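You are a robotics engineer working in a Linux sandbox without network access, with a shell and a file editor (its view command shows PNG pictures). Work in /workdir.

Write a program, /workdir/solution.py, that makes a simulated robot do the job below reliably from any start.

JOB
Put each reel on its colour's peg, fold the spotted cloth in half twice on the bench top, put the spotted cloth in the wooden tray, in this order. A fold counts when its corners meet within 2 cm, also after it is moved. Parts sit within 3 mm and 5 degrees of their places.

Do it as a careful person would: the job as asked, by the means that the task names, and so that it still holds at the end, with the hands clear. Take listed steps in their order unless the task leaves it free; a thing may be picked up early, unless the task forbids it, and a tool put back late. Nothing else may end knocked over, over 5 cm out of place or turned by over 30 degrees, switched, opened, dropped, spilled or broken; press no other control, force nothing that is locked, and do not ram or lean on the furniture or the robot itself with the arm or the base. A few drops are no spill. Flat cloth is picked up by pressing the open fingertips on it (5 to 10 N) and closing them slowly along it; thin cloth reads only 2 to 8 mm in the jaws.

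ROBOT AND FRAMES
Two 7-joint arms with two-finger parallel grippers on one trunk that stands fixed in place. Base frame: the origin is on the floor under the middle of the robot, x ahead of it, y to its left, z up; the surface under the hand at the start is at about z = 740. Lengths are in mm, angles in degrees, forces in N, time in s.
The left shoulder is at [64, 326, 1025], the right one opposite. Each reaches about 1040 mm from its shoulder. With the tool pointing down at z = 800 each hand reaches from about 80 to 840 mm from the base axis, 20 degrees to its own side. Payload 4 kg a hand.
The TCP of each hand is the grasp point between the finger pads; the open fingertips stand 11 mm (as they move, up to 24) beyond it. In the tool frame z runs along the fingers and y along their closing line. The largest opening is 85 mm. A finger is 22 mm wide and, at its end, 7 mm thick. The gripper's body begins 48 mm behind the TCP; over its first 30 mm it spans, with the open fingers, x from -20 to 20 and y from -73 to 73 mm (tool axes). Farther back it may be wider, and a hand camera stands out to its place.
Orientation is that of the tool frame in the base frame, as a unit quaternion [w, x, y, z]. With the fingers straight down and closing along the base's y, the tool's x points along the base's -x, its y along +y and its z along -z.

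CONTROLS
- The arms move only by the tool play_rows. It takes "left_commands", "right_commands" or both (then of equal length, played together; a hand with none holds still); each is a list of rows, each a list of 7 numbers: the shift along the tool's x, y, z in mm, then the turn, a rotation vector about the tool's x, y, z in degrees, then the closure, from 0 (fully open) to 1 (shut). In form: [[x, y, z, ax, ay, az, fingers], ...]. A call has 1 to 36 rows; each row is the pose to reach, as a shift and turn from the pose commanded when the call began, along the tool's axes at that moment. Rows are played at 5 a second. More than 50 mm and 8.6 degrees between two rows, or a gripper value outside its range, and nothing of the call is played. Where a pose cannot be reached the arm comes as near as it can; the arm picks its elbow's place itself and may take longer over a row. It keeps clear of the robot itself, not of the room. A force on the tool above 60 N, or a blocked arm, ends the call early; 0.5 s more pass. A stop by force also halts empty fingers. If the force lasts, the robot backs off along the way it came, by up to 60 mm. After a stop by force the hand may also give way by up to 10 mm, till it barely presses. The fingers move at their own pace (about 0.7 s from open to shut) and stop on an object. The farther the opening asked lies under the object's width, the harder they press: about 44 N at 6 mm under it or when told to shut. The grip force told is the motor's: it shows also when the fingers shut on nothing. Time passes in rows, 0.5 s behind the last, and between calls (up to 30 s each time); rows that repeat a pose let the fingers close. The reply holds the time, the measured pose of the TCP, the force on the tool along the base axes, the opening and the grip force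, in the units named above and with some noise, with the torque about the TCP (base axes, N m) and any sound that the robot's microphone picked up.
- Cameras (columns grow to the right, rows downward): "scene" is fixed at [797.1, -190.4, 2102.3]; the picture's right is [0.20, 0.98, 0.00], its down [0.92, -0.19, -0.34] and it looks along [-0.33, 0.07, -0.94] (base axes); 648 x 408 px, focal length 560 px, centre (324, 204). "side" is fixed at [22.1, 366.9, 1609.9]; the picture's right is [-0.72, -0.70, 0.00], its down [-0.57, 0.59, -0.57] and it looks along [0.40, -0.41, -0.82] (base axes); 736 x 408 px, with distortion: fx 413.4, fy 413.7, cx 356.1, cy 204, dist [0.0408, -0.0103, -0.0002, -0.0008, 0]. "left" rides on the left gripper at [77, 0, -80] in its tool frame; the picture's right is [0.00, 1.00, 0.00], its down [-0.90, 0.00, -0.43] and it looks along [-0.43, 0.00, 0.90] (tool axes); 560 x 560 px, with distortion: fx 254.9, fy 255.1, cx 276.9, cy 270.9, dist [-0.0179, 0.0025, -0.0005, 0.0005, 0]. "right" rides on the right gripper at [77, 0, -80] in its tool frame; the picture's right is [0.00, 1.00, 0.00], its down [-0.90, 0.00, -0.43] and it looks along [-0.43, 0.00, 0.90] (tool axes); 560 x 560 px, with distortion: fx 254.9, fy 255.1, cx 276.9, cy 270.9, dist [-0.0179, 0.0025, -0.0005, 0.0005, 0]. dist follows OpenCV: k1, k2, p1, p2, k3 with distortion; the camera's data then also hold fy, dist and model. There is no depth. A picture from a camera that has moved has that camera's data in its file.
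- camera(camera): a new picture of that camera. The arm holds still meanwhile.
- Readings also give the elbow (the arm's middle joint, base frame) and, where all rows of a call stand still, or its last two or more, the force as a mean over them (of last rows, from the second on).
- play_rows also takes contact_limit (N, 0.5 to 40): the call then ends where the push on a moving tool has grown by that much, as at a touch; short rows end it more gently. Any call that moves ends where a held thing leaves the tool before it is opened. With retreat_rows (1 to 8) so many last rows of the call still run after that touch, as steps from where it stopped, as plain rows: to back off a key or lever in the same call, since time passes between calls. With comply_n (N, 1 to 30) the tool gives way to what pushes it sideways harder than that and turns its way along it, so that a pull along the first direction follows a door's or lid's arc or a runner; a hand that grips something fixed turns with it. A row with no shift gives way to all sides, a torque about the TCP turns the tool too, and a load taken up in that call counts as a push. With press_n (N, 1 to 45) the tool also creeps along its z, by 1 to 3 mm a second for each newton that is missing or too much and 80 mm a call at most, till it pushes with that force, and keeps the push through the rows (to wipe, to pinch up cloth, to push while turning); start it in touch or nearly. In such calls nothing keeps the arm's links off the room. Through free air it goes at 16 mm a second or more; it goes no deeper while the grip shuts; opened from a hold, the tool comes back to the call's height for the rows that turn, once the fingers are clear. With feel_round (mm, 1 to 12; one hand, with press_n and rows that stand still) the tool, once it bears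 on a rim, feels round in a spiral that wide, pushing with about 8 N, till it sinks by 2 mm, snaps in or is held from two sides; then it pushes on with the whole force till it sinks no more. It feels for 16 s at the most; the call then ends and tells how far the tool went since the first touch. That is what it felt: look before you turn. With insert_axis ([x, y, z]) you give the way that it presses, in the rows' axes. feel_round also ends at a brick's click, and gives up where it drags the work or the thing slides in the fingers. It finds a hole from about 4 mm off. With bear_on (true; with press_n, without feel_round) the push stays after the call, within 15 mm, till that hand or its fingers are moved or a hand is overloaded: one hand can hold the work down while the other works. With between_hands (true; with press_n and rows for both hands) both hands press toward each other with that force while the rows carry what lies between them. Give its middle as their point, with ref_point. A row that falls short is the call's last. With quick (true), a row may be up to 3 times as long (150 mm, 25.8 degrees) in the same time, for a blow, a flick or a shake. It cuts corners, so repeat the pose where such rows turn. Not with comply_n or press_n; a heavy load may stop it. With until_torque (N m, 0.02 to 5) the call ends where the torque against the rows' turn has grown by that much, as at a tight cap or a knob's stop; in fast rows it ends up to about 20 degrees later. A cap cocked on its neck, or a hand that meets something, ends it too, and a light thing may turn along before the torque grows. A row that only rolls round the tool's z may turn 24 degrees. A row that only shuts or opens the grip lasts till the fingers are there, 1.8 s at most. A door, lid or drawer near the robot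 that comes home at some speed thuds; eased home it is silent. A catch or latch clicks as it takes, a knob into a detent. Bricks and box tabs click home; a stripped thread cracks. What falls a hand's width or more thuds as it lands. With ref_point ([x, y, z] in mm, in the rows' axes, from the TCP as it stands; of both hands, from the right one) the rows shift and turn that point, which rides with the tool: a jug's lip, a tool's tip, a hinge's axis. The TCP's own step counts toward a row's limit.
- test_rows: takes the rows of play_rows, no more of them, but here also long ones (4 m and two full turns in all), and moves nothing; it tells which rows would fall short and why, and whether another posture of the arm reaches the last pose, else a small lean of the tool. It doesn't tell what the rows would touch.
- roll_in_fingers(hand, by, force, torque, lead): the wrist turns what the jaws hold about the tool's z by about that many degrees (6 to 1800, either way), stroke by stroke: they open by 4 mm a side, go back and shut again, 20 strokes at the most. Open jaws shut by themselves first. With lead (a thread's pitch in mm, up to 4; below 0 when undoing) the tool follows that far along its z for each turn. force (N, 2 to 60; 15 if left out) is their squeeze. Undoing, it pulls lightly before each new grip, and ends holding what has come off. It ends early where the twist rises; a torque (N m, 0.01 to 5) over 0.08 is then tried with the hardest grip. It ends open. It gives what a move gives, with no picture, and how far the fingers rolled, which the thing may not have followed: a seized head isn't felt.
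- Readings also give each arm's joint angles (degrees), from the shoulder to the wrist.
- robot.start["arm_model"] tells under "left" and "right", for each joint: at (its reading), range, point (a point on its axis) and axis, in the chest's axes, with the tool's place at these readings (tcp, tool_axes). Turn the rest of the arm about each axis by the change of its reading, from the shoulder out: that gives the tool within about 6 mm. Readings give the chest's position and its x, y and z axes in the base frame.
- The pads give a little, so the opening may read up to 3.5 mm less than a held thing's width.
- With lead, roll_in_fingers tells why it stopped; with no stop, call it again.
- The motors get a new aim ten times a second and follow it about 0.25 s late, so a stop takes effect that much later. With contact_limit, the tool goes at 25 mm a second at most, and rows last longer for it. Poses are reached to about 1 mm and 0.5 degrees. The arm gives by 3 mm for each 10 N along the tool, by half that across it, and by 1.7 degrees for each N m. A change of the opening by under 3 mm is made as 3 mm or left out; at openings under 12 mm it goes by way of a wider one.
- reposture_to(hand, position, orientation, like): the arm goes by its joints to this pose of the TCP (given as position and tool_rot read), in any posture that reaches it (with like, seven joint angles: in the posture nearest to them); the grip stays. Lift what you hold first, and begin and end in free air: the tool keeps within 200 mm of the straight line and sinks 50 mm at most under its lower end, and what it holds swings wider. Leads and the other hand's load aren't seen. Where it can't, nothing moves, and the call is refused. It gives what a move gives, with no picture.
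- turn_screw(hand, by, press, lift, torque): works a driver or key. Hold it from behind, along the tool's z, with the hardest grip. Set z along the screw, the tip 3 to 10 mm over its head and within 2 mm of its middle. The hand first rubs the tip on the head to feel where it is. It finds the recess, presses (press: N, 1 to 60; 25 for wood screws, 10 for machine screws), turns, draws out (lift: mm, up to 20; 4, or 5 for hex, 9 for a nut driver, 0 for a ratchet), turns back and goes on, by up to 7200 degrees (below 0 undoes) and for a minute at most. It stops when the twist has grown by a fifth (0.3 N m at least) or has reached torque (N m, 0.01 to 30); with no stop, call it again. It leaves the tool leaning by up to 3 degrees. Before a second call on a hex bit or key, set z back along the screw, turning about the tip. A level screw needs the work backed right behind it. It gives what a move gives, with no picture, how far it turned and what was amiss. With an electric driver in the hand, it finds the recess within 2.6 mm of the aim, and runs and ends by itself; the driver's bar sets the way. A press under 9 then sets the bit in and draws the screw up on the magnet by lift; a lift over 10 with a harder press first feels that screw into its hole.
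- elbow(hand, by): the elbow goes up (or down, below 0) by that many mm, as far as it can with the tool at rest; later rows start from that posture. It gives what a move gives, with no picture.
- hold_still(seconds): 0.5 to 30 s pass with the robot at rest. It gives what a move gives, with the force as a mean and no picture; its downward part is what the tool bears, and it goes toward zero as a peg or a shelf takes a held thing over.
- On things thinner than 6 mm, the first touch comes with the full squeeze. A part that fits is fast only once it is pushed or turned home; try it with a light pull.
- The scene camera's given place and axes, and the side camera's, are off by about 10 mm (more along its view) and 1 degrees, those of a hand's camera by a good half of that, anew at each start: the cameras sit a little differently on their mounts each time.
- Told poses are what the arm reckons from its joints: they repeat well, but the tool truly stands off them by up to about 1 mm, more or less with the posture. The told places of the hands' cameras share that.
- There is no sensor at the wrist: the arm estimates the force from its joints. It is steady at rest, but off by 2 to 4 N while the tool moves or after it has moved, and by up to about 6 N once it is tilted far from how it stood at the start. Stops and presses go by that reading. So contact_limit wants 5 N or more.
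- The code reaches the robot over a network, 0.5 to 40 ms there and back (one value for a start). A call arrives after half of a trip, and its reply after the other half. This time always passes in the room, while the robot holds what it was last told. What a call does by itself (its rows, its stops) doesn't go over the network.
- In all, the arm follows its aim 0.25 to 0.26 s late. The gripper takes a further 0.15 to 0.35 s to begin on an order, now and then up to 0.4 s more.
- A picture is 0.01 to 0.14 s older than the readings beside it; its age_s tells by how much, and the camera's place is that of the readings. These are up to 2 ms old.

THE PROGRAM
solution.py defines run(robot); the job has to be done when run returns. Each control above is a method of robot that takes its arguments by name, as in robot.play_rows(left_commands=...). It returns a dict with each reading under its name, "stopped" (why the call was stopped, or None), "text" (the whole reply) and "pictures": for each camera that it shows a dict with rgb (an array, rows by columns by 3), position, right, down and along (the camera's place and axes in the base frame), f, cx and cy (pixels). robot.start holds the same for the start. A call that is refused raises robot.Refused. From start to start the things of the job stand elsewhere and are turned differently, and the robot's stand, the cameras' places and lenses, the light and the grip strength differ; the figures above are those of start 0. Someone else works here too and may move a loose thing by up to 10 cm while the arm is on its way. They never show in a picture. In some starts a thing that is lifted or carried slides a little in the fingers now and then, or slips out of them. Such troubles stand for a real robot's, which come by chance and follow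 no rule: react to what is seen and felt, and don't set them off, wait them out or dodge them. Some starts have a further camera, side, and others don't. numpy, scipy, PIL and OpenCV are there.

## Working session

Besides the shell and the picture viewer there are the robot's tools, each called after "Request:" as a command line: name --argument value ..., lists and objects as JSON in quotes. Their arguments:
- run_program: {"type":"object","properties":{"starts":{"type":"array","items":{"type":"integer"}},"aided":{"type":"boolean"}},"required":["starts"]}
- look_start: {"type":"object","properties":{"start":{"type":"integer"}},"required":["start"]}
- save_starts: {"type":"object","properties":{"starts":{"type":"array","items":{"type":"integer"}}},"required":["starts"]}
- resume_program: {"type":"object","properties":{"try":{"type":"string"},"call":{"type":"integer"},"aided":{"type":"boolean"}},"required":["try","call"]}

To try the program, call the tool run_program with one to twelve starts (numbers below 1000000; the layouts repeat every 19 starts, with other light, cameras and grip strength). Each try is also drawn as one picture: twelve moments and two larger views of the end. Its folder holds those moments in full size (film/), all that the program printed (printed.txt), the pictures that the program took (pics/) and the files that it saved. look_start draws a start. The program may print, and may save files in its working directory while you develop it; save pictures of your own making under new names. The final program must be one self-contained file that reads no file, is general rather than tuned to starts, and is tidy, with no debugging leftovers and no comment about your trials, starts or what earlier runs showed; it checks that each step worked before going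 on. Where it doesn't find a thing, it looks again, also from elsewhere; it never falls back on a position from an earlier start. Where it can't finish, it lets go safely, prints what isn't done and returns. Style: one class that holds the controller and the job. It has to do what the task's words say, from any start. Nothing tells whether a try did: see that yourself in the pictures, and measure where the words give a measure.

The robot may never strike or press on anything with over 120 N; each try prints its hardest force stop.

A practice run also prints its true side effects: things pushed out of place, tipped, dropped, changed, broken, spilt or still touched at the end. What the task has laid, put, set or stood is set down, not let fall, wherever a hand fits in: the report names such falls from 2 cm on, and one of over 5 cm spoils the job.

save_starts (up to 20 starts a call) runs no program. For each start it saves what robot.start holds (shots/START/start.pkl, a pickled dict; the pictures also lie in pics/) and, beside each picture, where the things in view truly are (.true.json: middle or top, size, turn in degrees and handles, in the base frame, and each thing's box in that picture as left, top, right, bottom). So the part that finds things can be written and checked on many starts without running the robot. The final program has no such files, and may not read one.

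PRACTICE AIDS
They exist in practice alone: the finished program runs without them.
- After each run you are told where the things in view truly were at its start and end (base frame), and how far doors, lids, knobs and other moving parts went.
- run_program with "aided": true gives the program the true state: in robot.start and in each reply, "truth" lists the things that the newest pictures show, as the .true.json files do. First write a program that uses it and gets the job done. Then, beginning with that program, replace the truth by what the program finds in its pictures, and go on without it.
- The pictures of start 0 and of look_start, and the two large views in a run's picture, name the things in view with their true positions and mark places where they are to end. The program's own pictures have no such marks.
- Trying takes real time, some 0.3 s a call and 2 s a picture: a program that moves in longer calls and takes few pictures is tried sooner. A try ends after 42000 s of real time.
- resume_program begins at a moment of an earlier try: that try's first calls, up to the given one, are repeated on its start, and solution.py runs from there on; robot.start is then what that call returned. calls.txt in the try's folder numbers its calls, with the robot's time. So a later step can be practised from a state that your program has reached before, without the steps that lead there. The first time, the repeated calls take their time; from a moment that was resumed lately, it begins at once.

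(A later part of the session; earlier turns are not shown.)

```bash
cd /workdir; cat src/g_cloth.py
```

```text
    # ------------------------------------------------------------------ handling the cloth

    def board_edge(self):
        """The y of the reel board's edge on the cloth's side."""
        return self.stand.place[1] - 45

    def locate_tray(self):
        for offset in ((0, -600), (100, -500), (-60, -720), (250, -650)):
            middle = self.stand.place + [*offset, 0]
            self.tray = self.find_tray(self.look_down("right", middle, 400, (-90, -180)), middle)
            if self.tray:
                return
        raise self.Trouble("the tray is nowhere to be seen")

    def top_layer(self, views, z, half=330):
        """The spots in view, and the flat cloth laid so that its own spots cover them."""
        seen = max((self.find_spots(view, self.cloth_middle, half, z) for view in views), key=len)
        match = match_spots(self.cloth.spots, seen)
        if not match:
            raise self.Trouble("the cloth's spots are not recognised")
        return seen[match[3]], Cloth(*(carried(points, *match[:2]) for points in self.cloth))

    def leaning(self, hand, point, yaw):
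        """The pose with the shut fingertips at a point, leaning toward the shoulder as far as the reach asks.

        It leans sideways first, since that keeps a crease in the jaws level. The left hand always leans, to keep
        its wrist clear of the right arm.
        """
        side = np.sign((point - self.shoulder[hand]) @ heading(yaw + 90))
        poses = [tip_pose(point, yaw, max(lean - 28, 0), side * min(lean, 28), 0)
                 for lean in range(25 if hand == "left" else 0, 60)]
        return next((p for p in poses if np.linalg.norm(self.stretch(hand, p)) < 700), poses[-1])

    def room_ahead(self, hand, target):
        """How far a pose has to move ahead so that the wrist just keeps clear of the shoulder."""
        x, y, z = self.stretch(hand, target)
        return np.sqrt(max(264.0 ** 2 - y * y - z * z, 0)) - x

    def touch_down(self, grips):
        self.go({hand: moved(grip, Z * 22) for hand, grip in grips.items()}, settle=1)
        self.go({hand: moved(grip, Z * 4) for hand, grip in grips.items()}, step=6)
        self.play({hand: self.here(hand) for hand in grips}, least=6, press_n=7)

    def approach(self, spots, grips, z):
        """Go above poses that go with these spots, and correct the poses by a close look."""
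        self.go({hand: [self.within_reach(hand, pose(at_height(grip, CARRY_Z + 15), *grip[3:6])),
                        moved(grip, Z * 60, FULL_OPENING)] for hand, grip in grips.items()}, settle=2)
        corrected = {}
        for hand, grip in grips.items():
            match = match_spots(spots, self.find_spots(self.snap(hand), grip, 150, z), least=6)
            place = carried(grip[:3], *match[:2]) if match else np.inf
            self.note("close", hand, place - grip[:3], match)
            if np.linalg.norm(place - grip[:3]) > 15:
                raise self.Trouble("the cloth is not where it was")
            corrected[hand] = pose(place, *grip[3:])
        return corrected

    def pinch(self, grips, drift=(0, 0, 0)):
        """Pinch the cloth up; the hands drift by so much while they shut."""
        self.touch_down(grips)
        self.play({hand: moved(self.here(hand), drift, 0) for hand in grips}, least=5, press_n=7)
        for _ in range(3):
            self.go({hand: moved(self.here(hand), Z * 2, 0) for hand in grips}, settle=3)
            if min(self.state[hand + "_grip_force"] for hand in grips) > 9:
                break
        self.check_hold(grips)

    def check_hold(self, hands):
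        self.note("hold", [self.width(hand) for hand in hands])
        if min(map(self.width, hands)) < 0.35:
            raise self.Trouble("the cloth is not in the fingers")

    def let_go(self, hand, opening, shift):
        """Open a little and draw the fingers off the crease."""
        self.go({hand: moved(self.aim[hand], opening=opening)}, settle=1)
        self.go({hand: moved(self.aim[hand], shift)}, step=11)
        self.go({hand: self.within_reach(hand, moved(self.aim[hand], Z * 80))})

    def set_down(self):
        """Lower whatever the hands hold, open them and take them up."""
        shut = [hand for hand in HANDS if self.aim[hand][6] < 30 and self.width(hand) > 0.35]
        if shut:
            drop = min(self.here(hand)[2] for hand in shut) - BENCH_Z - 45
            self.play({hand: moved(self.here(hand), -Z * max(drop, 0)) for hand in shut}, step=10, contact_limit=10)
            self.play({hand: moved(self.here(hand), opening=self.width(hand) + 20) for hand in shut}, settle=1)
        for hand in HANDS:
            here = self.here(hand)
            if here[2] < CARRY_Z or hand in shut:
                back = moved(here, -40 * attitude(*here[3:6])[:, 2])
                self.play({hand: [back, self.within_reach(hand, moved(back, Z * 80))]}, step=15)

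    # ------------------------------------------------------------------ the first fold

    def carry_ridge(self, way, half, **options):
        """Carry the cloth's middle line, held at both ends, through (middle, yaw) pairs."""
        self.go({hand: [self.leaning(hand, point - SIDE[hand] * half * heading(yaw), yaw) for point, yaw in way]
                 for hand in HANDS}, **options)
        self.check_hold(HANDS)

    def fold_once(self):
        """Lift the cloth by the ends of its middle line and lay it down, the crease on the left.

        The left hand keeps hold of the crease's near end, whose place on the bench is given.
        """
        _, cloth = self.top_layer(self.look_down("right", self.cloth_middle, 330, (-110, -20)), CLOTH_Z)
        middle, ahead = at_height(cloth.corners.mean(0), BENCH_Z), unit(cloth.corners[3] - cloth.corners[0])
        ends = [edge_point(cloth.outline, middle, way) - RIDGE_INSET * way for way in (-ahead, ahead)]
        grips = {hand: tip_pose(end, bearing(ahead), opening=RIDGE_OPENING) for hand, end in zip(HANDS, ends)}
        self.pinch(self.approach(cloth.spots, grips, CLOTH_Z))
        near, far = (at_height(self.here(hand), BENCH_Z) for hand in HANDS)
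        middle, half, yaw = (near + far) / 2, np.linalg.norm(far - near) / 2, bearing(far - near)
        length, top = FIRST_LAY[0][-1], FIRST_LAY[1][0]
        end = np.array([max(self.stand.place[0] - 15, 490), self.board_edge() - 65, BENCH_Z])
        start = end - length * Y
        self.carry_ridge([(middle + Z * z, yaw) for z in (40, top)], half, step=18)
        self.carry_ridge([(middle + (start - middle) * t + Z * (top + 12 * min(1, 3 * t)), yaw * (1 - t))
                          for t in np.linspace(0.2, 1, 5)], half, step=25, settle=3)
        self.carry_ridge([(start + Y * d + Z * np.interp(d, *FIRST_LAY), 0) for d in np.linspace(0, length, 22)],
                         half, step=30)
        self.note("laid")
        out = max(self.room_ahead("right", clamp_pose(end - half * X + point - 8 * Y)) for point in CLAMP_WAY)
        out = max(out, 490 + half - end[0])
        self.carry_ridge([(end + X * d + Z * 12, 0) for d in np.linspace(0, out, 5)], half, step=20)
        self.let_go("right", 16, Z * 32 + Y * 15)
        self.cloth_middle = end + X * out - Y * PACKET_HALF[1]
        _, top = self.top_layer(self.look_down("right", self.cloth_middle, 260, (-100,)), LAYER_Z[1], 220)
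        gaps = folded(top.corners[[0, 3]], end, Y) - top.corners[[1, 2]]
        self.note("fold1", gaps)
        if np.linalg.norm(gaps, axis=1).max() > WORST_GAP:
            raise self.Trouble("the corners of the first fold do not meet")
        return end + X * (out - half)

    # ------------------------------------------------------------------ the second fold

    def tent_corner(self, held):
        """Where the corners lie that end the raised hem."""
        for shift in (0, 30, 60):
            view = self.look_from("right", pose(held + [20 + shift, -200, 130 + shift], -100, -22, 15))
            spots = self.find_spots(view, held + [40, -90, 0], 130, LAYER_Z[1])
            self.note("tent", view, held)
            if len(spots):
                outline = self.outline(view, spots, LAYER_Z[1], 65)
                corner = self.corner_of(outline, held + TENT_CORNER, np.array([X, Y]))
                if corner is not None and np.linalg.norm(corner - held - TENT_CORNER) < 35:
                    return at_height(corner, BENCH_Z)
        return held + TENT_CORNER

    def clamp_hem(self, held):
        """Raise the near hem by the held end of the crease, run a finger under it to the corners, and clamp both.

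        Gives the clamp's place on the bench.
        """
        self.go({"left": [tip_pose(held + t * np.array([0, -5, TENT_HEIGHT]), 0, 0, -45 * t, 0) for t in (0.3, 0.6, 1)]},
                step=15, settle=3)
        self.check_hold(["left"])
        shift = self.tent_corner(held) - held - TENT_CORNER
        self.note("shift", held, shift)
        points = [held + point + shift * share for point, share in zip(CLAMP_WAY, (0.5, 0.5, 0.5, 1))]
        way = [clamp_pose(point) for point in points]
        self.go({"right": way[:2]}, settle=2)
        self.go({"right": way[2]}, step=11, settle=1)
        self.go({"right": way[3]}, step=11, settle=1)
        self.go({"right": clamp_pose(points[3] + [2, -2, 3], opening=0)}, least=6, settle=4)
        self.note("clamped")
        self.check_hold(HANDS)
        return at_height(points[3], BENCH_Z)

    def hem_poses(self, point, slope, opening=0):
        """Both hands' poses that hold the hem along y, the clamp's tips at a point, the cloth sloping down ahead."""
        crease = point + HEM_SPAN * Y - HEM_BACK * attitude(0, 90 - slope)[:, 2]
        pitch, roll, skew = (np.interp(point[2] - BENCH_Z, (14, 70, 125), angles) for angles in HEM_ANGLES)
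        return {"left": tip_pose(crease, 0, pitch, roll, opening), "right": tip_pose(point, -90, skew, 90 - slope, opening)}

    def hem_paths(self, origin, way):
        poses = [self.hem_poses(origin + X * ahead + Z * height, slope) for ahead, height, slope in way]
        return {hand: np.array([pair[hand] for pair in poses]) for hand in HANDS}

    def carry_hem(self, origin, way, **options):
        self.go(self.hem_paths(origin, way), **options)
        self.check_hold(HANDS)

    def lift_hem(self, origin):
        """Lift the hem till the strip hangs. On the way the clamp leans as its wrist needs it to."""
        for lean in (-25, -35, -45, -12, 0, 15):
            paths = self.hem_paths(origin, HEM_LIFT)
            paths["right"][:-1, 4] += lean
            if self.can_reach(paths, 20, 7):
                break
        self.note("lean2", lean)
        self.go(paths, step=20)
        self.check_hold(HANDS)

    def fold_again(self, held):
        """Hang the strip from its near hem, lay its lower half down, and bring the hem back onto the other one."""
        self.lift_hem(self.clamp_hem(held))
        start = np.array([max(self.stand.place[0] - 110, 400), self.board_edge() - 230, BENCH_Z])
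        start += X * max(0, self.room_ahead("right", self.hem_poses(start + [60, -10, 40], 52)["right"]))
        self.carry_hem(start, [(0, 292, 70)], step=25, settle=4)
        self.note("hang", start)
        self.carry_hem(start, SECOND_DRAG, step=25, settle=2)
        self.cloth_middle = start + [130, 50, 0]
        _, lower = self.top_layer([self.snap("right")], LAYER_Z[1], 100)
        self.note("drag", start, lower)
        goal = at_height(lower.corners[3] + LOWER_MIDDLE, BENCH_Z) - CLAMPED_CORNER
        self.carry_hem(goal, SECOND_LAY[:2], step=18)
        self.carry_hem(goal, SECOND_LAY[2:], step=10, settle=2)
        self.cloth_middle = goal + [70, 45, 0]
        slope, opening, back, up = RELEASE
        self.go(self.hem_poses(goal + Z * 14, slope))
        self.go(self.hem_poses(goal + Z * 16, slope, opening), settle=1)
        self.go({"left": moved(self.aim["left"], -45 * attitude(*self.aim["left"][3:6])[:, 2]),
                 "right": moved(self.aim["right"], [-back, 0, up])}, step=10)
        self.go({hand: moved(self.aim[hand], [10, SIDE[hand] * 30, 100]) for hand in HANDS})
        self.park("left")
        self.note("fold2")

    # ------------------------------------------------------------------ into the tray

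    def crease_of(self, outline, origin, way):
        """The line that touches the folded cloth's edge from outside, in about a direction from its middle.

        Gives a point on it and its outward normal.
        """
        points = outline[unit(outline - origin) @ way > 0.3] - origin
        if len(points) < 60:
            raise self.Trouble("the cloth's crease is not to be seen")
        normals = np.array([heading(bearing(way) + angle) for angle in np.arange(-12, 12, 0.2)])
        depths = np.percentile(points @ normals.T, 95, axis=0)
        return origin + normals[depths.argmin()] * depths.min(), normals[depths.argmin()]

    def look_at_packet(self):
        z = LAYER_Z[2]
        views = self.look_down("right", self.cloth_middle, 240, (-90, -180))
        spots, top = self.top_layer(views, z, 240)
        outline = np.concatenate([self.outline(view, spots, z) for view in views])
        (front, ahead), (side, left) = (self.crease_of(outline, at_height(spots.mean(0), z), unit(way))
                                        for way in top.corners[[2, 0]] - top.corners[1])
        tip = at_height(meeting_point(np.array([front, side]), np.array([across(ahead), across(left)]))[0], BENCH_Z)
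        self.cloth_middle = tip - PACKET_HALF @ np.array([ahead, across(ahead)])
        corners = top.corners.copy()
        corners[[0, 3]] = folded(corners[[0, 3]], side, left)
        corners[[2, 3]] = folded(corners[[2, 3]], front, ahead)
        self.note("packet", corners, ahead)
        return Packet(spots, tip, ahead, max(np.linalg.norm(a - b) for a, b in combinations(corners, 2)))

    def slide_packet(self, packet, middle, inward):
        """Press on the packet, turn its crease to face inward and slide it to a place. Its layers move as one."""
        start = tip_pose(self.cloth_middle + 5 * Z, bearing(packet.ahead) - 90, opening=76)
        self.touch_down(self.approach(packet.spots, {"right": start}, LAYER_Z[2]))
        start = self.here("right")
        end = pose(at_height(middle, start[2]), bearing(inward) - 90, opening=76)
        stop = self.play({"right": [pose((start[:3] + end[:3]) / 2, *end[3:]), end]}, step=12, turn=5, press_n=7)
        self.go({"right": moved(self.here("right"), Z * 40)}, step=15)
        self.cloth_middle = at_height(self.here("right"), BENCH_Z)
        if stop:
            raise self.Trouble(f"the cloth does not slide ({stop})")

    def tip_grip(self, tip, ahead):
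        """The left hand's pose that pinches the packet's folded tip."""
        outward = unit(ahead + across(ahead))
        return tip_pose(tip + (TIP_OPENING / 2 - TIP_DEPTH) * outward + 3 * Z, bearing(outward) + 270, 0, -7, TIP_OPENING)

    def packet_station(self, inward):
        """Where the packet is taken up: in line with the tray, clear of the board, and in both hands' reach."""
        y = self.board_edge() - 125
        x = self.tray.place[0] + (y - self.tray.place[1]) * inward[0] / inward[1]
        station = np.array([max(x, self.stand.place[0] - 85, 350), y, BENCH_Z])
        tip = PACKET_HALF @ np.array([inward, across(inward)])
        while station[0] > 350 and np.linalg.norm(self.stretch("left", self.tip_grip(station + tip, inward))) > 695:
            station -= 5 * X
        return station

    def clamp_packet(self, packet):
        """Raise the packet by its folded tip, clamp all its layers at the last crease, and let the tip go."""
        spots, tip, ahead, _ = packet
        grip, outward = self.tip_grip(tip, ahead), unit(ahead + across(ahead))
        yaw = grip[3]
        self.park("right")
        self.pinch(self.approach(spots, {"left": grip}, LAYER_Z[2]), -outward * TIP_OPENING / 2)
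        raised = tip - (TIP_DEPTH + 6) * outward + TIP_HEIGHT * Z
        self.go({"left": tip_pose(raised, yaw, 18, 10, 0)}, step=12, settle=2)
        self.check_hold(["left"])
        nose = tip - PACKET_HALF[1] * across(ahead) + 12 * Z
        angles = NOSE_ATTITUDE + [bearing(ahead), 0, 0]
        self.go({"right": [clamp_pose(nose + 90 * ahead + 90 * Z, angles), clamp_pose(nose + 25 * ahead, angles)]}, settle=2)
        self.note("snap", ahead)
        self.go({"right": clamp_pose(nose - NOSE_DEPTH * ahead, angles)}, step=11, settle=1)
        self.note("snap", ahead)
        self.go({"right": clamp_pose(nose - NOSE_DEPTH * ahead + 4 * Z, angles, 0)}, least=6, settle=4)
        self.note("nose", ahead)
        self.check_hold(["right"])
        self.go({"left": tip_pose(raised - 30 * Z, yaw, 18, 0, 0)}, step=10)
        self.let_go("left", 24, 40 * Z + 10 * outward)
        self.park("left")

    def trail_packet(self):
        """Trail the packet behind the clamp, over the rim, into the tray."""
        inward = self.tray.turn.apply(-Y)
        goal = at_height(self.tray.place, BENCH_Z) + NOSE_IN_TRAY @ np.array([inward, across(inward)])
        point, axes = self.measured("right")
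        start = at_height(point + FINGER_REACH[1][0] * axes[:, 2], BENCH_Z)
        length, yaw = (goal - start) @ inward, bearing(inward) - 90
        way = []
        for left in np.linspace(length - 20, 0, 20):
            aside = (start - goal + length * inward) * np.interp(left, (200, length), (0, 1))
            roll = np.interp(left, (0, 110), (NOSE_ROLL, NOSE_ATTITUDE[2]))
            way.append(tip_pose(goal - left * inward + aside + Z * np.interp(left, *OVER_RIM), yaw, 0, roll, 0))
        for part in (way[:8], way[8:15], way[15:]):
            self.go({"right": part}, step=18)
            self.note("trail", inward)
            self.cloth_middle = at_height(self.here("right"), BENCH_Z) - PACKET_HALF[0] * inward
            self.check_hold(["right"])
        self.let_go("right", 22, 34 * Z + 26 * inward)

    def lay_in_tray(self):
        for _ in range(8):
            try:
                self.locate_tray()
                packet, inward = self.look_at_packet(), self.tray.turn.apply(-Y)
                offset = self.tray.turn.inv().apply(self.cloth_middle - self.tray.place)[:2]
                self.note("local", offset)
                if np.abs(offset).max() < 60:
                    return
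                station = self.packet_station(inward)
                if np.linalg.norm(station - self.cloth_middle) > 20 or packet.ahead @ inward < 0.99:
                    self.slide_packet(packet, station, inward)
                else:
                    self.clamp_packet(packet)
                    self.trail_packet()
            except self.Trouble as trouble:
                print(f"Trying again: {trouble}.")
                self.set_down()
        raise self.Trouble("the cloth is not in the tray")
```

```bash
cd /workdir; cat src/h_main.py src/e_survey.py; cat mk.sh; cat dev/x_w.py
```

```text
    # ------------------------------------------------------------------ the whole job

    def fold_cloth(self):
        for _ in range(4):
            try:
                self.park("left")
                return self.fold_again(self.fold_once())
            except self.Trouble as trouble:
                print(f"Trying again: {trouble}.")
                self.set_down()
        raise self.Trouble("the cloth could not be folded")

    def place_reels(self):
        self.study_cloth()
        self.locate_stand()
        self.seat_stand()
        self.put_reels()

    def work(self):
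        steps = [("the reels on their pegs", self.place_reels), ("the cloth folded twice", self.fold_cloth),
                 ("the cloth in the tray", self.lay_in_tray)]
        try:
            while steps:
                steps[0][1]()
                del steps[0]
        except (self.Trouble, self.robot.Refused) as trouble:
            self.set_down()
            print(f"Stopped: {trouble}. Not done: {', '.join(name for name, _ in steps)}.")
        else:
            print("Done.")


def run(robot):
    Job(robot).work()

    # ------------------------------------------------------------------ getting to know the bench

    def park(self, hand):
        """Take a hand up and out to its own side."""
        side = SIDE[hand]
        start = self.here(hand)
        up = pose(at_height(start, max(start[2], BENCH_Z + 200)), *start[3:6])
        aside = pose([400, self.cloth_middle[1] + side * 420, BENCH_Z + 250], side * 90)
        self.go({hand: [self.within_reach(hand, up), self.within_reach(hand, aside)]})

    def find_cloth(self):
        """Set both arms up over the bench and look for the cloth's middle."""
        for hand in HANDS:
            self.reposture(hand, self.viewpoint(hand, (420, 330 * SIDE[hand]), 420, 60 * SIDE[hand]))
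        for hand, point in (("right", (480, -230)), ("right", (480, -480)), ("left", (480, 100)), ("left", (480, 400))):
            view = self.look_from(hand, self.viewpoint(hand, point, 430, 60 * SIDE[hand]))
            spots = self.find_spots(view, point, 420)
            if len(spots) > 25:
                return at_height((spots.min(0) + spots.max(0)) / 2, CLOTH_Z)
        raise self.Trouble("the spotted cloth is nowhere to be seen")

    def study_cloth(self):
        """Look at the flat cloth from all sides with both hands: this calibrates the cameras and measures it."""
        for attempt in range(3):
            self.cloth_middle = self.find_cloth()
            views = []
            for hand in ("right", "left"):
                for yaw, pitch, height, x, y in CLOTH_VIEWS:
                    point = self.cloth_middle + [x, y * SIDE[hand], 0]
                    target = self.viewpoint(hand, point, height + 15 * attempt, yaw * SIDE[hand], pitch)
                    views.append(self.look_from(hand, target))
                    views[-1]["spots"] = self.find_spots(views[-1], self.cloth_middle, 330)
                if hand == "right":
                    self.park(hand)
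            self.cloth = self.calibrate(views) and self.learn_cloth(views)
            if self.cloth:
                self.cloth_middle = self.cloth.corners.mean(0)
                return
        raise self.Trouble("the cloth could not be measured")
#!/bin/bash
# usage: mk.sh experiment [extra python]
cd /workdir; cat src/*.py dev/dbg.py dev/lib.py dev/$1.py > solution.py; echo "$2" >> solution.py; python3 -m py_compile solution.py
class W(Dbg):
    def gap(s, turn=0):
        C = truth(s)[0]; g = max(np.linalg.norm(a - b) for a, b in combinations(C, 2))
        return f"G{g:.0f}{I(carried(C[[0, 2, 3]] - C[1], np.exp(-1j * np.radians(turn)), 0)[:, :2])}"
    def note(s, tag, *a):
        p = lambda *t: print(*t, end=' ')
        if tag == 'hold': s.ws.append(min(a[0]))
        if tag == 'tent': s.log[-1]['tag'] = tag; s.log[-1]['held'] = a[1]
        if tag == 'shift': C = truth(s)[0]; p('T' + I((C[0] - a[0] - TENT_CORNER)[:2]) + I(a[1][:2]))
        if tag == 'lean2' and a[0] != -25: p('lean', a[0])
        if tag == 'snap': s.snap('right')
        if tag == 'fold1': C = truth(s)[0]; p('F1' + I((C[[1, 2]] - C[[0, 3]])[:, :2]) + '~' + I(-a[0][:, :2]))
        if tag == 'drag': C = truth(s)[0]; p('e' + I((C[[2, 3]] - a[1].corners[3])[:, :2]))
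        if tag == 'packet':
            s.np = getattr(s, 'np', 0) + 1
            if s.np != 2: p(s.gap(bearing(a[1])) + '~' + I(carried(a[0][[0, 2, 3]] - a[0][1], np.exp(-1j * np.radians(bearing(a[1]))), 0)[:, :2]))
        if tag == 'nose': s.snap('right'); p('N', s.width('left'), s.width('right'))
        if tag == 'clamped': s.snap('right'); s.log[-1]['tag'] = tag
        if tag == 'hang': s.snap('right'); s.log[-1]['tag'] = tag; s.snap('left'); s.log[-1]['tag'] = tag
        if tag == 'laid': s.snap('right'); s.log[-1]['tag'] = tag; s.snap('left'); s.log[-1]['tag'] = tag
        if tag == 'local' and abs(a[0][1]) < 150: p('L' + I(a[0]))
        if tag == 'trail' and globals().get('RES'): s.snap('right'); p(s.gap(bearing(a[0])))
    def put_reels(s):
        if globals().get('REELS', 0): Job.put_reels(s)
    def set_down(s):
        import sys, traceback; e = sys.exc_info()[1]
        if e: print([f.name + str(f.lineno) for f in traceback.extract_tb(e.__traceback__)[1:-1]], [l[:200] for l in s.state['text'].split('\n') if 'reach' in l])
        if globals().get('HALT', 1) and 'not where' not in str(e): raise SystemExit
        Job.set_down(s)
def run(robot):
    s = W(robot); s.ws = []
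    if 'VARIANTS' in globals():
        key = round(float(np.dot(robot.start['pictures']['scene']['position'], [1, 3, 7])), 1)
        v = VARIANTS[KEYS.get(key, 0) % len(VARIANTS)]; print(str(v).replace("'", '').replace(' ', ''), end=' '); globals().update(v)
    try:
        if globals().get('RES'):
            s.aim['left'] = pose([0,0,0], 90, opening=s.width('left')); s.aim['right'] = pose([0,0,0], -90, opening=s.width('right'))
            for h in HANDS: s.aim[h] = s.here(h)
            restore(s); exec(RES)
        else: s.work()
    except SystemExit: pass
    finally: s.dump(); print('wmin', min(s.ws, default=0))
```

```bash
cd /workdir; cat src/d_parts.py src/f_reels.py
```

```text
    # ------------------------------------------------------------------ seeing the reels and the stand

    def maps(self, view):
        if "maps" not in view:
            view["maps"] = colour_maps(view["rgb"].astype(np.float32), view["valid"])
        return view["maps"]

    def agreement(self, shape, views, places, turns):
        """For each pose of a shape: the score of its surface in the views, and the best score it could have."""
        points = places[:, None] + shape[:, :3] @ turns.transpose(0, 2, 1)
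        normals = shape[:, 3:6] @ turns.transpose(0, 2, 1)
        area, channel, gain, cost = shape[:, 6:].T
        score, most = np.zeros((2, len(places)))
        for view in views:
            u, v = np.moveaxis(self.project(view, points).astype(np.float32), -1, 0)
            seen = cv2.remap(view["valid"].astype(np.uint8), u, v, cv2.INTER_NEAREST)
            weight = area * seen * np.sum(normals * unit(self.lens(view)[0] - places)[:, None], axis=2).clip(0)
            values = cv2.remap(self.maps(view), u, v, cv2.INTER_LINEAR)[:, np.arange(len(shape)), channel.astype(int)]
            score += np.sum(weight * (gain * values - cost), axis=1)
            most += weight @ (gain - cost).clip(0)
        return score, most

    def fit(self, shape, views, place, turn, spread, rounds=12):
        """Shift and turn a shape till it agrees best with the views; spread is in mm and degrees, base axes."""
        rng = np.random.default_rng(0)
        mean, covariance = np.zeros(6), np.diag(np.square(spread))
        for _ in range(rounds):
            tries = np.r_[[mean], rng.multivariate_normal(mean, covariance, 119)]
            turns = Rotation.from_rotvec(tries[:, 3:], degrees=True) * turn
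            score, most = self.agreement(shape, views, place + tries[:, :3], turns.as_matrix())
            best = tries[np.argsort(-score)[:16]]
            covariance = 0.25 * covariance + 0.75 * (best - mean).T @ (best - mean) / len(best)
            mean = best.mean(0)
        place, turn = place + mean[:3], Rotation.from_rotvec(mean[3:], degrees=True) * turn
        score, most = self.agreement(shape, views, place[None], turn.as_matrix()[None])
        return Part(place, turn, score[0], score[0] / max(most[0], 300))

    def likely_places(self, views, channel, middle, half, z):
        """Where on a level the views agree on a patch of a colour of about a reel's size."""
        x, y = np.mgrid[-half:half:2, -half:half:2]
        points = np.stack([x + middle[0], y + middle[1], np.full(x.shape, z)], axis=-1)
        votes = np.zeros(x.shape)
        for view in views:
            u, v = np.moveaxis(self.project(view, points).astype(np.float32), -1, 0)
            colour = cv2.remap(self.maps(view)[..., channel] * view["valid"], u, v, cv2.INTER_LINEAR)
            votes += (blurred(colour, 4) - 2.6 * blurred(colour, 14)).clip(0)
        places = []
        while len(places) < 3 and votes.max() > 0.08:
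            places.append(points[np.unravel_index(votes.argmax(), votes.shape)])
            votes[np.linalg.norm(points - places[-1], axis=2) < 30] = 0
        return places

    def best_fit(self, shape, views, guesses, spread, keep=2):
        """Fit a shape from the most promising of some poses."""
        places, turns = zip(*guesses)
        score, _ = self.agreement(shape, views, np.array(places), np.array([t.as_matrix() for t in turns]))
        fits = [self.fit(shape, views, places[k], turns[k], spread, 16) for k in np.argsort(-score)[:keep]]
        return max(fits, key=lambda part: part.score)

    def find_stand(self, views, middle):
        """The stand, upright or tipped, with its x from the first colour's peg to the last one's; or None."""
        spots = [self.likely_places(views, k, middle, 400, DISC_Z) for k in range(4)]
        guesses = []
        for k, n in combinations(range(4), 2):
            for a, b in product(spots[k], spots[n]):
                if abs(np.linalg.norm(b - a) - (n - k) * PEG_PITCH) < 14:
                    for roll in (0, -90, 90):
                        turn = Rotation.from_euler("ZX", [bearing(b - a), roll], degrees=True)
                        place = (a + b) / 2 + (2 - (k + n) / 2) * PEG_PITCH * unit(b - a)
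                        guesses.append((place + bool(roll) * (8 * Z - 10 * turn.apply(Z)), turn))
        if not guesses:
            return None
        stand = self.best_fit(stand_shape(), views, guesses, [4, 4, 4, 6, 2, 2], keep=3)
        return stand if stand.fit > 0.2 else None

    def without_stand(self, view):
        """The view with the discs and pegs blanked, since they have the reels' colours."""
        self.maps(view)
        hidden = np.zeros(view["valid"].shape, np.uint8)
        for k, (radius, top) in product(range(5), ((21, 0), (6, PEG_LENGTH + 2))):
            points = [[(k - 2) * PEG_PITCH, 0, z] + radius * heading(a) for z in (0, top) for a in range(0, 360, 20)]
            pixels = self.project(view, self.stand.place + self.stand.turn.apply(points))
            cv2.fillConvexPoly(hidden, cv2.convexHull(pixels.round().astype(np.int32)), 1)
        return dict(view, valid=view["valid"] & (hidden == 0))

    def settled(self, colour, views, reel):
        """Refit a reel that nearly stands or lies on the bench or the board as doing so exactly."""
        axis = reel.turn.apply(Z) * np.sign(reel.turn.apply(Z)[2])
        if axis[2] > np.cos(np.radians(20)):
            axis, height, spin = Z, REEL_LENGTH / 2, 0
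        elif axis[2] < np.sin(np.radians(11)):
            axis, height, spin = flat(axis), REEL_RADIUS, 3
        else:
            return reel._replace(turn=standing_on(axis))
        z = min((BENCH_Z + height, BOARD_Z + height), key=lambda z: abs(z - reel.place[2] - 1))
        place = at_height(reel.place, z) if abs(z - reel.place[2]) < 6 else reel.place
        return self.fit(reel_shape(colour), views, place, standing_on(axis), [2, 2, 0, 0, 0, spin], 10)

    def plausible(self, views, reel):
        """Whether a fitted reel matches the views, at a height where it can rest, with pale wood around it."""
        halo = ring(34, 0, 24, Z, 1000, DARK, -1, -1)
        pale, _ = self.agreement(halo, views, at_height(reel.place, BENCH_Z)[None], np.eye(3)[None])
        seen, _ = self.agreement(halo * ([1] * 8 + [0, 1]), views, at_height(reel.place, BENCH_Z)[None], np.eye(3)[None])
        return reel.fit > 0.28 and BENCH_Z + 8 < reel.place[2] < BENCH_Z + 70 and pale[0] > 0.6 * max(seen[0], 900)

    def find_reel(self, colour, views, middle, half):
        """A loose reel, standing or lying, with its z along the bore; or None."""
        shape, reels = reel_shape(colour), []
        turns = [Rotation.identity(), *(standing_on(heading(a)) for a in range(0, 180, 20))]
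        shifts = [np.array(s) for s in product((-10, -5, 0, 5, 10), (-10, -5, 0, 5, 10), (-6, 0, 7))]
        for place in self.likely_places(views, COLOURS.index(colour), middle, half, BENCH_Z + 21):
            for some in (turns[:1], turns[1:]):
                guesses = [(place + shift, turn) for shift in shifts for turn in some]
                reels.append(self.best_fit(shape, views, guesses, [3, 3, 3, 7, 7, 7], keep=1))
        reels = [reel for reel in reels if self.plausible(views, reel)]
        return self.settled(colour, views, max(reels, key=lambda reel: reel.fit * reel.score)) if reels else None

    def find_tray(self, views, middle):
        """The tray's rim, with its x along its longer sides; or None."""
        turns = [Rotation.from_euler("z", yaw, degrees=True) for yaw in (-20, 0, 20)]
        guesses = [(at_height(middle + [x, y, 0], TRAY_Z), turn)
                   for x, y in product(range(-210, 211, 15), repeat=2) for turn in turns]
        tray = self.best_fit(tray_shape(), views, guesses, [8, 8, 0, 0, 0, 6])
        return tray if tray.fit > 0.45 else None

    # ------------------------------------------------------------------ the reels

    def seat(self, colour):
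        """The middle of a reel that sits on its peg."""
        return self.stand.place + self.stand.turn.apply([(COLOURS.index(colour) - 2) * PEG_PITCH, 0, REEL_LENGTH / 2])

    def views_around(self, point, height):
        return self.look_down("left", point, height, (270, 180, 90), 14)

    def locate_stand(self):
        for offset in ((-30, 300), (0, 450), (150, 300), (-150, 300), (0, -400)):
            middle = self.cloth_middle + [*offset, 0]
            self.stand = self.find_stand(self.look_down("left", middle, 330, (240, 120), 5), middle)
            if self.stand:
                return
        raise self.Trouble("the reel stand is nowhere to be seen")

    def is_seated(self, colour, views):
        shape = reel_shape(colour)
        reel = self.fit(shape[shape[:, 2] > 5], views, self.seat(colour), self.stand.turn, [1, 1, 0.5, 0, 0, 0], 4)
        return reel.fit > 0.4 and np.linalg.norm(reel.place - self.seat(colour)) < 5

    def survey_stand(self):
        """Note the stand's pose and which reels sit on their pegs. Gives the views."""
        views = self.views_around(self.stand.place + 55 * Y, 250)
        self.seated = [colour for colour in COLOURS if self.is_seated(colour, views)]
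        if not self.seated:
            self.stand = self.find_stand(views, self.stand.place) or self.stand
        empty = [colour for colour in COLOURS if colour not in self.seated]
        if len(empty) > 2:
            self.stand = self.fit(stand_shape(empty), views, self.stand.place, self.stand.turn, [2, 2, 2, 4, 1, 1], 16)
        return views

    def survey_reels(self):
        """Note where the reels are that don't sit on their pegs."""
        views = [self.without_stand(view) for view in self.survey_stand()]
        self.reels = {colour: self.find_reel(colour, views, self.stand.place + 70 * Y, 260)
                      for colour in COLOURS if colour not in self.seated}

    def clearance(self, target, ignored=None):
        """How far the gripper at a pose keeps from the bench, the board, the pegs and the reels."""
        points = target[:3] + hand_surface(target[6]) @ attitude(*target[3:6]).T
        local = self.stand.turn.inv().apply(points - self.stand.place)
        over_board = np.all(np.abs(points[:, :2] - self.stand.place[:2] - [0, 40]) < [145, 90], axis=1)
        gaps = [4 + points[:, 2] - np.where(over_board, BOARD_Z, BENCH_Z),
                np.linalg.norm((np.abs(local - [0, 0, -7]) - [120, 20, 7]).clip(0), axis=1)]
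        bodies = [(reel.place, reel.turn, REEL_RADIUS) for colour, reel in self.reels.items() if reel and colour != ignored]
        bodies += [(self.seat(colour), self.stand.turn, REEL_RADIUS if colour in self.seated else 4) for colour in COLOURS]
        for place, turn, radius in bodies:
            local = turn.inv().apply(points - place)
            gaps.append(np.hypot((np.linalg.norm(local[:, :2], axis=1) - radius).clip(0),
                                 (np.abs(local[:, 2]) - REEL_LENGTH / 2).clip(0)))
        return min(gap.min() for gap in gaps)

    def comfortable(self, hand, target):
        """Whether the arm is neither cramped nor stretched at a pose and above it."""
        lengths = [np.linalg.norm(self.stretch(hand, moved(target, Z * z))) for z in (0, 90)]
        return 268 < min(lengths) and max(lengths) < 720

    def best_pose(self, choices, ignored=None):
        """Of (pose, drawback) pairs, the left hand's reachable pose with the best clearance less drawback."""
        rated = [(min(self.clearance(target, ignored), 12) - drawback, target)
                 for target, drawback in choices if self.comfortable("left", target)]
        for rating, target in sorted(rated, key=lambda pair: -pair[0])[:8]:
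            if self.clearance(target, ignored) > 1 and self.can_reach({"left": [moved(target, Z * 90), target]}):
                return target
        raise self.Trouble("no room for the hand")

    def grip_for(self, colour):
        """A standing reel is taken by its top, a lying one aslant so that it can be turned upright."""
        reel = self.reels[colour]
        axis = reel.turn.apply(Z)
        if abs(axis[2]) > 0.75:
            yaws = range(-20, 300, 10) if axis[2] > 0.99 else (bearing(axis) + np.array([70, 90, 270, 290])) % 360
            return self.best_pose([(pose(reel.place + 16 * axis, yaw, pitch, opening=46), abs(yaw - 180) / 60 + abs(pitch) / 4)
                                   for yaw in yaws for pitch in (0, -12, 12, -24, 24)], colour)
        yaws = (bearing(axis) + np.array([0, 180]) + 40) % 360 - 40
        return self.best_pose([(corner_pose(reel.place - 11 * Z - 6 * np.sign(pitch) * heading(yaw), yaw, pitch, opening=44), drawback)
                               for yaw in yaws for pitch, drawback in ((32, 0), (-50, 2), (24, 4), (-42, 6))], colour)

    def still_there(self, colour, view):
        reel = self.reels[colour]
        again = self.fit(reel_shape(colour), [self.without_stand(view)], reel.place, reel.turn, [2, 2, 0, 0, 0, 0], 8)
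        self.note("again", colour, again)
        return again.fit > 0.3 and np.linalg.norm(again.place - reel.place) < 4

    def pick(self, colour):
        """Grip a reel, and note its place and axis in the tool's frame."""
        grip, reel = self.grip_for(colour), self.reels[colour]
        self.rise("left")
        self.go({"left": pose(at_height(grip, CARRY_Z), *grip[3:6])})
        if not self.still_there(colour, self.look_from("left", moved(grip, Z * 48, FULL_OPENING))):
            raise self.Trouble(f"the {colour} reel has moved")
        self.go({"left": moved(grip, Z * 42)}, settle=2)
        if self.play({"left": grip}, step=6, contact_limit=10):
            raise self.Trouble(f"the hand met something on its way to the {colour} reel")
        self.go({"left": moved(grip, opening=24)}, settle=1)
        if not self.holds_reel():
            raise self.Trouble(f"the {colour} reel was missed")
        tcp, axes = self.measured("left")
        self.held = (reel.place - tcp) @ axes * [1, 0, 1], unit(reel.turn.apply(Z) @ axes * [1, 0, 1])

    def holds_reel(self):
        return 25.5 < self.width("left") < 33

    def upright_pose(self, middle, yaw, opening=24):
        """The hand's pose that holds the reel upright with its middle at a point."""
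        offset, axis = self.held
        pitch = np.clip(wrap(np.degrees(np.arctan2(axis[0], axis[2])), 180), -54, 34)
        return pose(middle - attitude(yaw, pitch) @ offset, yaw, pitch, opening=opening)

    def carry_reel(self, target):
        self.rise("left")
        self.go({"left": [pose(at_height(target, CARRY_Z), *target[3:]), target]}, settle=1)
        if not self.holds_reel():
            raise self.Trouble("the reel slipped out of the fingers")

    def release(self, opening=44):
        start = self.here("left")
        self.go({"left": moved(start, opening=opening)}, settle=1)
        self.go({"left": moved(start, Z * 45, opening)}, step=15)

    def stand_up(self, colour):
        """Stand the held reel on a free place of the bench."""
        here = self.here("left")
        choices = []
        for x, y in product((-90, -30, 30, 90, 150), (165, 215)):
            middle = at_height(self.stand.place + [x, y, 0], BENCH_Z + REEL_LENGTH / 2)
            others = [np.linalg.norm(reel.place - middle) for c, reel in self.reels.items() if reel and c != colour]
            if min(others, default=99) > 62 and self.comfortable("left", pose(middle + 16 * Z)):
                way = np.linalg.norm(middle - here[:3]) / 200
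                choices += [(self.upright_pose(middle, yaw, 44), way + abs(yaw - here[3]) / 60)
                            for yaw in range(-20, 300, 20)]
        target = moved(self.best_pose(choices, colour), opening=24)
        self.carry_reel(moved(target, Z * 16))
        self.play({"left": moved(target, Z * -8)}, step=2, contact_limit=6)
        tcp, axes = self.measured("left")
        self.release()
        place = at_height(tcp + axes @ self.held[0], BENCH_Z + REEL_LENGTH / 2)
        self.reels[colour] = Part(place, Rotation.identity(), 0, 0)

    def set_on_peg(self, colour):
        """Lower the held reel onto its peg. Where it meets the peg's tip, lift it and try a little to the side."""
        row = bearing(self.stand.turn.apply(X))
        choices = [(self.upright_pose(self.seat(colour), (row + yaw + 40) % 360 - 40, 40), abs(yaw - 180) / 60)
                   for yaw in (0, 20, 140, 160, 180, 200, 220)]
        target = moved(self.best_pose(choices, colour), opening=24)
        self.carry_reel(moved(target, Z * (PEG_LENGTH + 5)))
        self.note("carried", colour, self.held)
        for k, shift in enumerate(PEG_SEARCH):
            trial = moved(target, attitude(target[3]) @ [shift.real, shift.imag, 0])
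            self.go({"left": pose(at_height(trial, self.here("left")[2]), *trial[3:])}, settle=1)
            stop = self.play({"left": moved(trial, Z * -7)}, step=2.5, contact_limit=6)
            if not stop or not self.holds_reel():
                break
            if self.here("left")[2] < target[2] + PEG_LENGTH / 2:
                self.note("inserted", colour, (k, self.here("left")[:3] - target[:3]))
                self.release(40)
                self.seated.append(colour)
                del self.reels[colour]
                return
            self.go({"left": moved(self.here("left"), Z * 4)})
        raise self.Trouble(f"the {colour} reel does not go onto its peg")

    def put_reel(self, colour):
        try:
            self.pick(colour)
            if abs(self.reels[colour].turn.apply(Z)[2]) > 0.99:
                self.set_on_peg(colour)
            else:
                self.stand_up(colour)
        except self.Trouble:
            if self.aim["left"][6] < 30 and self.holds_reel():
                self.stand_up(colour)
            raise

    def right_stand(self):
        """Take a stand that lies on its side by its middle peg, and turn it up onto the place where its base was."""
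        axis = self.stand.turn.apply(Z)
        peg, base = self.stand.place + 18 * axis, self.stand.place - 14 * axis
        yaw = (bearing(axis) + 220) % 360 - 40
        grip = corner_pose(peg - 8 * Z - 3 * heading(yaw), yaw, 34, opening=22)
        self.rise("left")
        self.go({"left": [pose(at_height(grip, CARRY_Z), *grip[3:]), moved(grip, Z * 42)]}, settle=2)
        if self.play({"left": grip}, step=6, contact_limit=10):
            raise self.Trouble("the hand met something on its way to the stand")
        self.go({"left": moved(grip, opening=0)}, settle=1)
        tcp, axes = self.measured("left")
        way = []
        for angle in np.radians(np.linspace(0, 88, 9)):
            point = at_height(peg + (base - peg) * np.sin(angle), BOARD_Z + 10 + 20 * np.cos(angle) + 32 * np.sin(angle))
            pitch = grip[4] - np.degrees(angle)
            way.append(pose(point - attitude(yaw, pitch) @ ((peg - tcp) @ axes), yaw, pitch, opening=0))
        self.go({"left": way}, step=6, turn=5)
        self.play({"left": moved(way[-1], Z * -14)}, step=2, contact_limit=6)
        self.release(22)

    def nudge_stand(self):
        """Push a stand that rides on a rail of its frame toward its low side, so that it drops in."""
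        row, axis = self.stand.turn.apply([X, Z])
        push = across(row) * np.sign(across(row) @ axis)
        start = tip_pose(at_height(self.stand.place - 38 * push, BOARD_Z + 9), bearing(push) % 360, opening=70)
        self.rise("left")
        self.go({"left": [pose(at_height(start, CARRY_Z), *start[3:]), moved(start, Z * 30)]}, settle=1)
        if not self.play({"left": start}, step=6, contact_limit=10):
            self.play({"left": moved(start, 17 * push)}, step=2, contact_limit=10)
        self.go({"left": moved(start, Z * 60)}, step=15)

    def draw_cloth_clear(self):
        """Slide the cloth along its diagonal, away from the stand."""
        corner = min(self.cloth.corners, key=lambda corner: np.linalg.norm(corner - self.stand.place))
        way = unit(self.cloth_middle - corner)
        start = tip_pose(at_height(self.cloth_middle + 130 * way, BENCH_Z), bearing(way), opening=60)
        self.park("left")
        self.go({"right": moved(start, Z * 120)})
        self.touch_down({"right": start})
        self.play({"right": moved(self.here("right"), 48 * way)}, step=4, press_n=7)
        self.go({"right": moved(self.here("right"), Z * 100)}, step=20)
        self.park("right")

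    def seat_stand(self):
        """A stand that is out of its frame is put back, once the cloth is out from under it."""
        for attempt in range(4):
            self.survey_stand()
            lean = np.degrees(np.arccos(self.stand.turn.apply(Z)[2]))
            self.note("lean", lean)
            if lean < 4:
                return
            if attempt == 0:
                self.draw_cloth_clear()
            elif lean > 45:
                self.right_stand()
            else:
                self.nudge_stand()

    def put_reels(self):
        for _ in range(14):
            try:
                self.survey_reels()
                if not self.reels:
                    return
                found = [colour for colour, reel in self.reels.items() if reel] or self.search_reels()
                for colour in sorted(found, key=lambda colour: self.reels[colour].place[1]):
                    self.put_reel(colour)
            except self.Trouble as trouble:
                print(f"Trying again: {trouble}.")
        raise self.Trouble("not all reels are on their pegs")

    def search_reels(self):
        """Look farther afield for reels that were not seen around the stand. Gives the colours found."""
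        for offset in ((0, 220), (0, -150), (220, 50), (-100, 50), (0, -350)):
            middle = self.stand.place + [*offset, 0]
            views = [self.without_stand(view) for view in self.views_around(middle, 230)]
            self.reels = {colour: self.find_reel(colour, views, middle, 200) for colour in self.reels}
            if any(self.reels.values()):
                return [colour for colour, reel in self.reels.items() if reel]
        raise self.Trouble(f"the {' and '.join(self.reels)} reel is nowhere to be seen")
```

```bash
cd /workdir; cat dev/dbg.py dev/lib.py dev/off.py dev/ed.py dev/keys.py dev/t12.py dev/t13.py; ls; ls tries 2>/dev/null | tail -20
```

```text
import pickle, time
np.set_printoptions(precision=1, suppress=True, linewidth=200)
class Dbg(Job):
    "logs pictures and compares with the truth"
    def __init__(s, robot):
        if 'arm_model' not in robot.start: robot.start['arm_model'] = {h: {'point': [0, [60, 330 * SIDE[h], 0]]} for h in HANDS}
        super().__init__(robot); s.T = {}; s.log = []; s.take(robot.start)
    def take(s, r):
        s.now = {t['name'].replace(' waxed thread reel', ''): t for t in r.get('truth') or []}; s.T.update(s.now)
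    def snap(s, hand):
        r = s.robot.camera(camera=hand); s.take(r)
        view = dict(r["pictures"][hand], hand=hand); view["valid"] = s.clear_of_fingers(view, *s.measured(hand), s.width(hand))
        s.log.append(dict({k: v for k, v in view.items() if k != 'valid'}, rgb=cv2.imencode('.png', view['rgb'])[1], truth=s.now, tcp=s.measured(hand), width=s.width(hand), clock=s.state['clock']))
        return view
    def play(s, paths, **k):
        stop = Job.play(s, paths, **k); import sys
        s.__dict__.setdefault('trace', []).append((sys._getframe(2).f_code.co_name, {h: (s.here(h), s.state[h + '_joint angles'], s.width(h)) for h in HANDS}, stop, s.state['clock']))
        return stop
    def dump(s):
        pickle.dump(dict(trace=s.__dict__.get('trace'), log=s.log, mount=s.mount, cloth=tuple(getattr(s, 'cloth', None) or ())), open('log.pkl', 'wb'))
    def err(s, c, part):
        if part is None: return 'NONE'
        if c not in s.T: return str(part.place)
        return f"{part.place - s.T[c]['centre']} {np.degrees(np.arccos(min(1,abs(part.turn.apply(Z)[2])))):.0f}/{s.T[c]['tilt']} {part.fit:.2f}"
def setup(robot, w=85):
    s = Dbg(robot); s.aim['left'] = pose([0,0,0], 90, opening=w); s.aim['right'] = pose([0,0,0], -90, opening=w); s.note = lambda *a: None
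    for h in HANDS: s.aim[h] = s.here(h)
    def st(tag):
        s.take(robot.camera(camera='scene')); T = s.T['spotted cloth']; C = np.array(T['own_corners']).astype(int)
        g = max(np.linalg.norm(a - b) for a, b in combinations(C, 2))
        print(tag, round(g), str((C[[0, 2, 3]] - C[1]).tolist()).replace(' ', ''), C[1], int(T['top_z'] - 740)); return C, np.array(T['corners'])
    return s, st
def top(s, C, back=(60, -70)):
    s.go({'left': [moved(s.here('left'), Z * 60), pose([450, 200, 1000], 90)]})
    s.rise('right'); s.look_from('right', s.viewpoint('right', C[1] + [*back, 0], 190, -90))
def holder(s):
    def tip(h):
        p, R = s.measured(h); return p + R[:, 2] * 24 - R[:, 0] * 11
    ends = {h: at_height(tip(h), 740) for h in HANDS}
    middle, half = (ends["left"] + ends["right"]) / 2, np.linalg.norm(ends["left"] - ends["right"]) / 2
    def follow(way, spread=0, **options):
        s.go({"left": [corner_pose(point + (half + spread) * heading(yaw), yaw, -SECOND_TILT) for point, yaw in way],
              "right": [corner_pose(point - half * heading(yaw), yaw - 180, -12) for point, yaw in way]}, **options)
    return middle, half, bearing(ends["left"] - ends["right"]), follow
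def grab(s, grips, shift={}):
    s.go({h: [moved(g, Z * 90), moved(g, Z * 22)] for h, g in grips.items()}, settle=1)
    s.touch_down(grips)
    s.play({hand: moved(s.here(hand), shift.get(hand, 0), opening=0) for hand in grips}, least=6, press_n=7)
    for _ in range(3):
        s.go({hand: moved(s.here(hand), Z * 2, 0) for hand in grips}, settle=3)
        if min(s.state[hand + "_grip_force"] for hand in grips) > 9: break
def gap(s, turn=0, n=2):
    C = truth(s)[0]; g = max(np.linalg.norm(a - b) for a, b in combinations(C, 2))
    return f"G{g:.0f}{I(carried(C[[0, 2, 3]] - C[1], np.exp(-1j * np.radians(turn)), 0)[:, :n])}"
def truth(s):
    s.take(s.robot.camera(camera='scene')); T = s.T['spotted cloth']; return np.array(T['own_corners']), np.array(T['corners'])
def I(a): return str(np.array(a).round().astype(int).tolist()).replace(' ', '')
def restore(s):
    s.mount = {h: np.array(m) for h, m in EMB['mount'].items()}; s.cloth = Cloth(*map(np.array, EMB['cloth'])); s.reels = {}
    s.stand = Part(np.array(EMB['stand']), Rotation.identity(), 0, 0); s.tray = Part(np.array(EMB['tray']), Rotation.identity(), 0, 0)
    s.take(s.robot.camera(camera='scene')); s.cloth_middle = np.array(s.T['spotted cloth']['centre'])
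import sys,glob,time; sys.path.insert(0,'/workdir/dev')
from ds import *
exec(''.join(open(f).read() for f in sorted(glob.glob('/workdir/src/*.py'))))
np.set_printoptions(precision=1, suppress=True, linewidth=170)
def job():
    s=Job.__new__(Job); s.mount={h:np.zeros(6) for h in HANDS}; return s
def view_of(r):
    v=dict(r['pic']); h=v['hand']; w,x,y,z=r['state'][h+'_tool_rot']
    v['tcp']=np.array(r['state'][h+'_position']); v['tool']=Rotation.from_quat([x,y,z,w]).as_matrix()
    v['valid']=job().clear_of_fingers(v,v['tcp'],v['tool'],r['state'][h+'_width']); return v
def logs(pat):
    for d in sorted(glob.glob('/workdir/runs/'+pat),key=lambda d:(d.split('/')[-1][:3],int(d.split('start')[1]))):
        try: L=pickle.load(open(d+'/log.pkl','rb'))
        except FileNotFoundError: continue
        s=job(); s.mount=L['mount']
        if L['cloth']: s.cloth=Cloth(*L['cloth']); s.cloth_middle=s.cloth.corners.mean(0)
        for v in L['log']:
            v['rgb']=cv2.imdecode(v['rgb'],1); v['valid']=s.clear_of_fingers(v,*v['tcp'],v['width'])
        yield int(d.split('start')[1]),s,L['log']
def draw(s,v,P,im=None,col=(255,0,0),r=1):
    im=v['rgb'][:,:,::-1].copy() if im is None else im
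    for p in s.project(v,np.atleast_2d(P)): cv2.circle(im,tuple(p.round().astype(int).tolist()),r,col,-1)
    return im
import re
def sub(f, a, b):
    s = open(f).read(); assert s.count(a) == 1, (f, a, s.count(a)); open(f, 'w').write(s.replace(a, b))
def method(f, name, text):
    s = open(f).read(); m = re.search(r'^    def %s\(.*?(?=^    def |^    # ---|^def |\Z)' % name, s, flags=re.S | re.M); assert m, name
    tail = s[m.end():]; open(f, 'w').write(s[:m.start()] + (text.strip('\n') + ('\n\n' if tail else '\n') if text else '') + tail)
H, T, B, C, D, E, F, G, M = ('/workdir/src/' + n + '.py' for n in 'a_head a_tools b_motion c_sight d_parts e_survey f_reels g_cloth h_main'.split())
import sys,pickle,numpy as np
print('KEYS =',{round(float(np.dot(pickle.load(open(f'/workdir/shots/{n}/start.pkl','rb'))['pictures']['scene']['position'],[1,3,7])),1):i for i,n in enumerate(sys.argv[1:])})
import sys; sys.path.insert(0,'/workdir/dev')
import glob,pickle,numpy as np
np.set_printoptions(precision=0,suppress=True,linewidth=200)
I=lambda a:str(np.array(a).round().astype(int).tolist()).replace(' ','')
for d in sorted(glob.glob('/workdir/runs/08[67]*')):
    D=pickle.load(open(d+'/log.pkl','rb')); L=D['log']
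    k=[i for i,v in enumerate(L) if v.get('tag')=='laid']
    if not k: continue
    out=[]
    for v in (L[k[0]],L[min(k[1]+1,len(L)-1)]):
        C=np.array(v['truth']['spotted cloth']['own_corners']); out.append(I((C[[1,2]]-C[[0,3]])[:,:2])+' y'+I([C[2,1]-C[1,1]])+f' x{C[0,0]:.0f}')
    t=[t for t in D['trace'] if t[3]<=L[k[0]]['clock']+0.2][-1]
    print(d[-11:],*out,I(t[1]['right'][1]))
D=pickle.load(open('/workdir/runs/087_start61/log.pkl','rb')); last=None
for t in D['trace']:
    q=np.array(t[1]['right'][1])
    if last is None or np.abs(q-last).max()>25: print(t[0],round(t[3]),I(t[1]['right'][0][:6]),I(q)); last=q
    if t[2] and 'reach' in t[2]: break
import sys; sys.path.insert(0,'/workdir/dev')
from off import *
from mont import mont
a=[];b=[]
for pat in ('087_start67','087_start73','087_start71','087_start68'):
  for n,s,L in logs(pat):
    k=[i for i,v in enumerate(L) if v.get('tag')=='laid']
    v=L[k[0]]; C=np.array(v['truth']['spotted cloth']['own_corners']); im=draw(s,v,C,r=2); cv2.putText(im,str(n),(15,115),0,0.9,(0,0,255),2); a.append(im[80:480,0:400])
    v=L[k[1]+1]; C=np.array(v['truth']['spotted cloth']['own_corners']); m=C.mean(0)+[0,90,0]
    P,rgb,valid=s.plan(v,m,200,744); im=rgb.clip(0,255).astype(np.uint8)[:,:,::-1].copy()
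    for p in C: cv2.circle(im,tuple(((p[1::-1]-P[0,0,1::-1]+.5)).astype(int).tolist()),2,(255,0,0),-1)
    b.append(im)
    tr=pickle.load(open(f'/workdir/runs/{pat}/log.pkl','rb'))['trace']; t0=L[k[0]]['clock']
    print(n,[(t[0][:5],round(t[1]['left'][2],1),round(t[1]['right'][2],1)) for t in tr if t0-22<t[3]<t0+5])
mont(a+b,'/workdir/view/a.png',4,1)
__pycache__
dev
exp
mk.sh
pics
runs
shots
solution.py
src
start0
view
```

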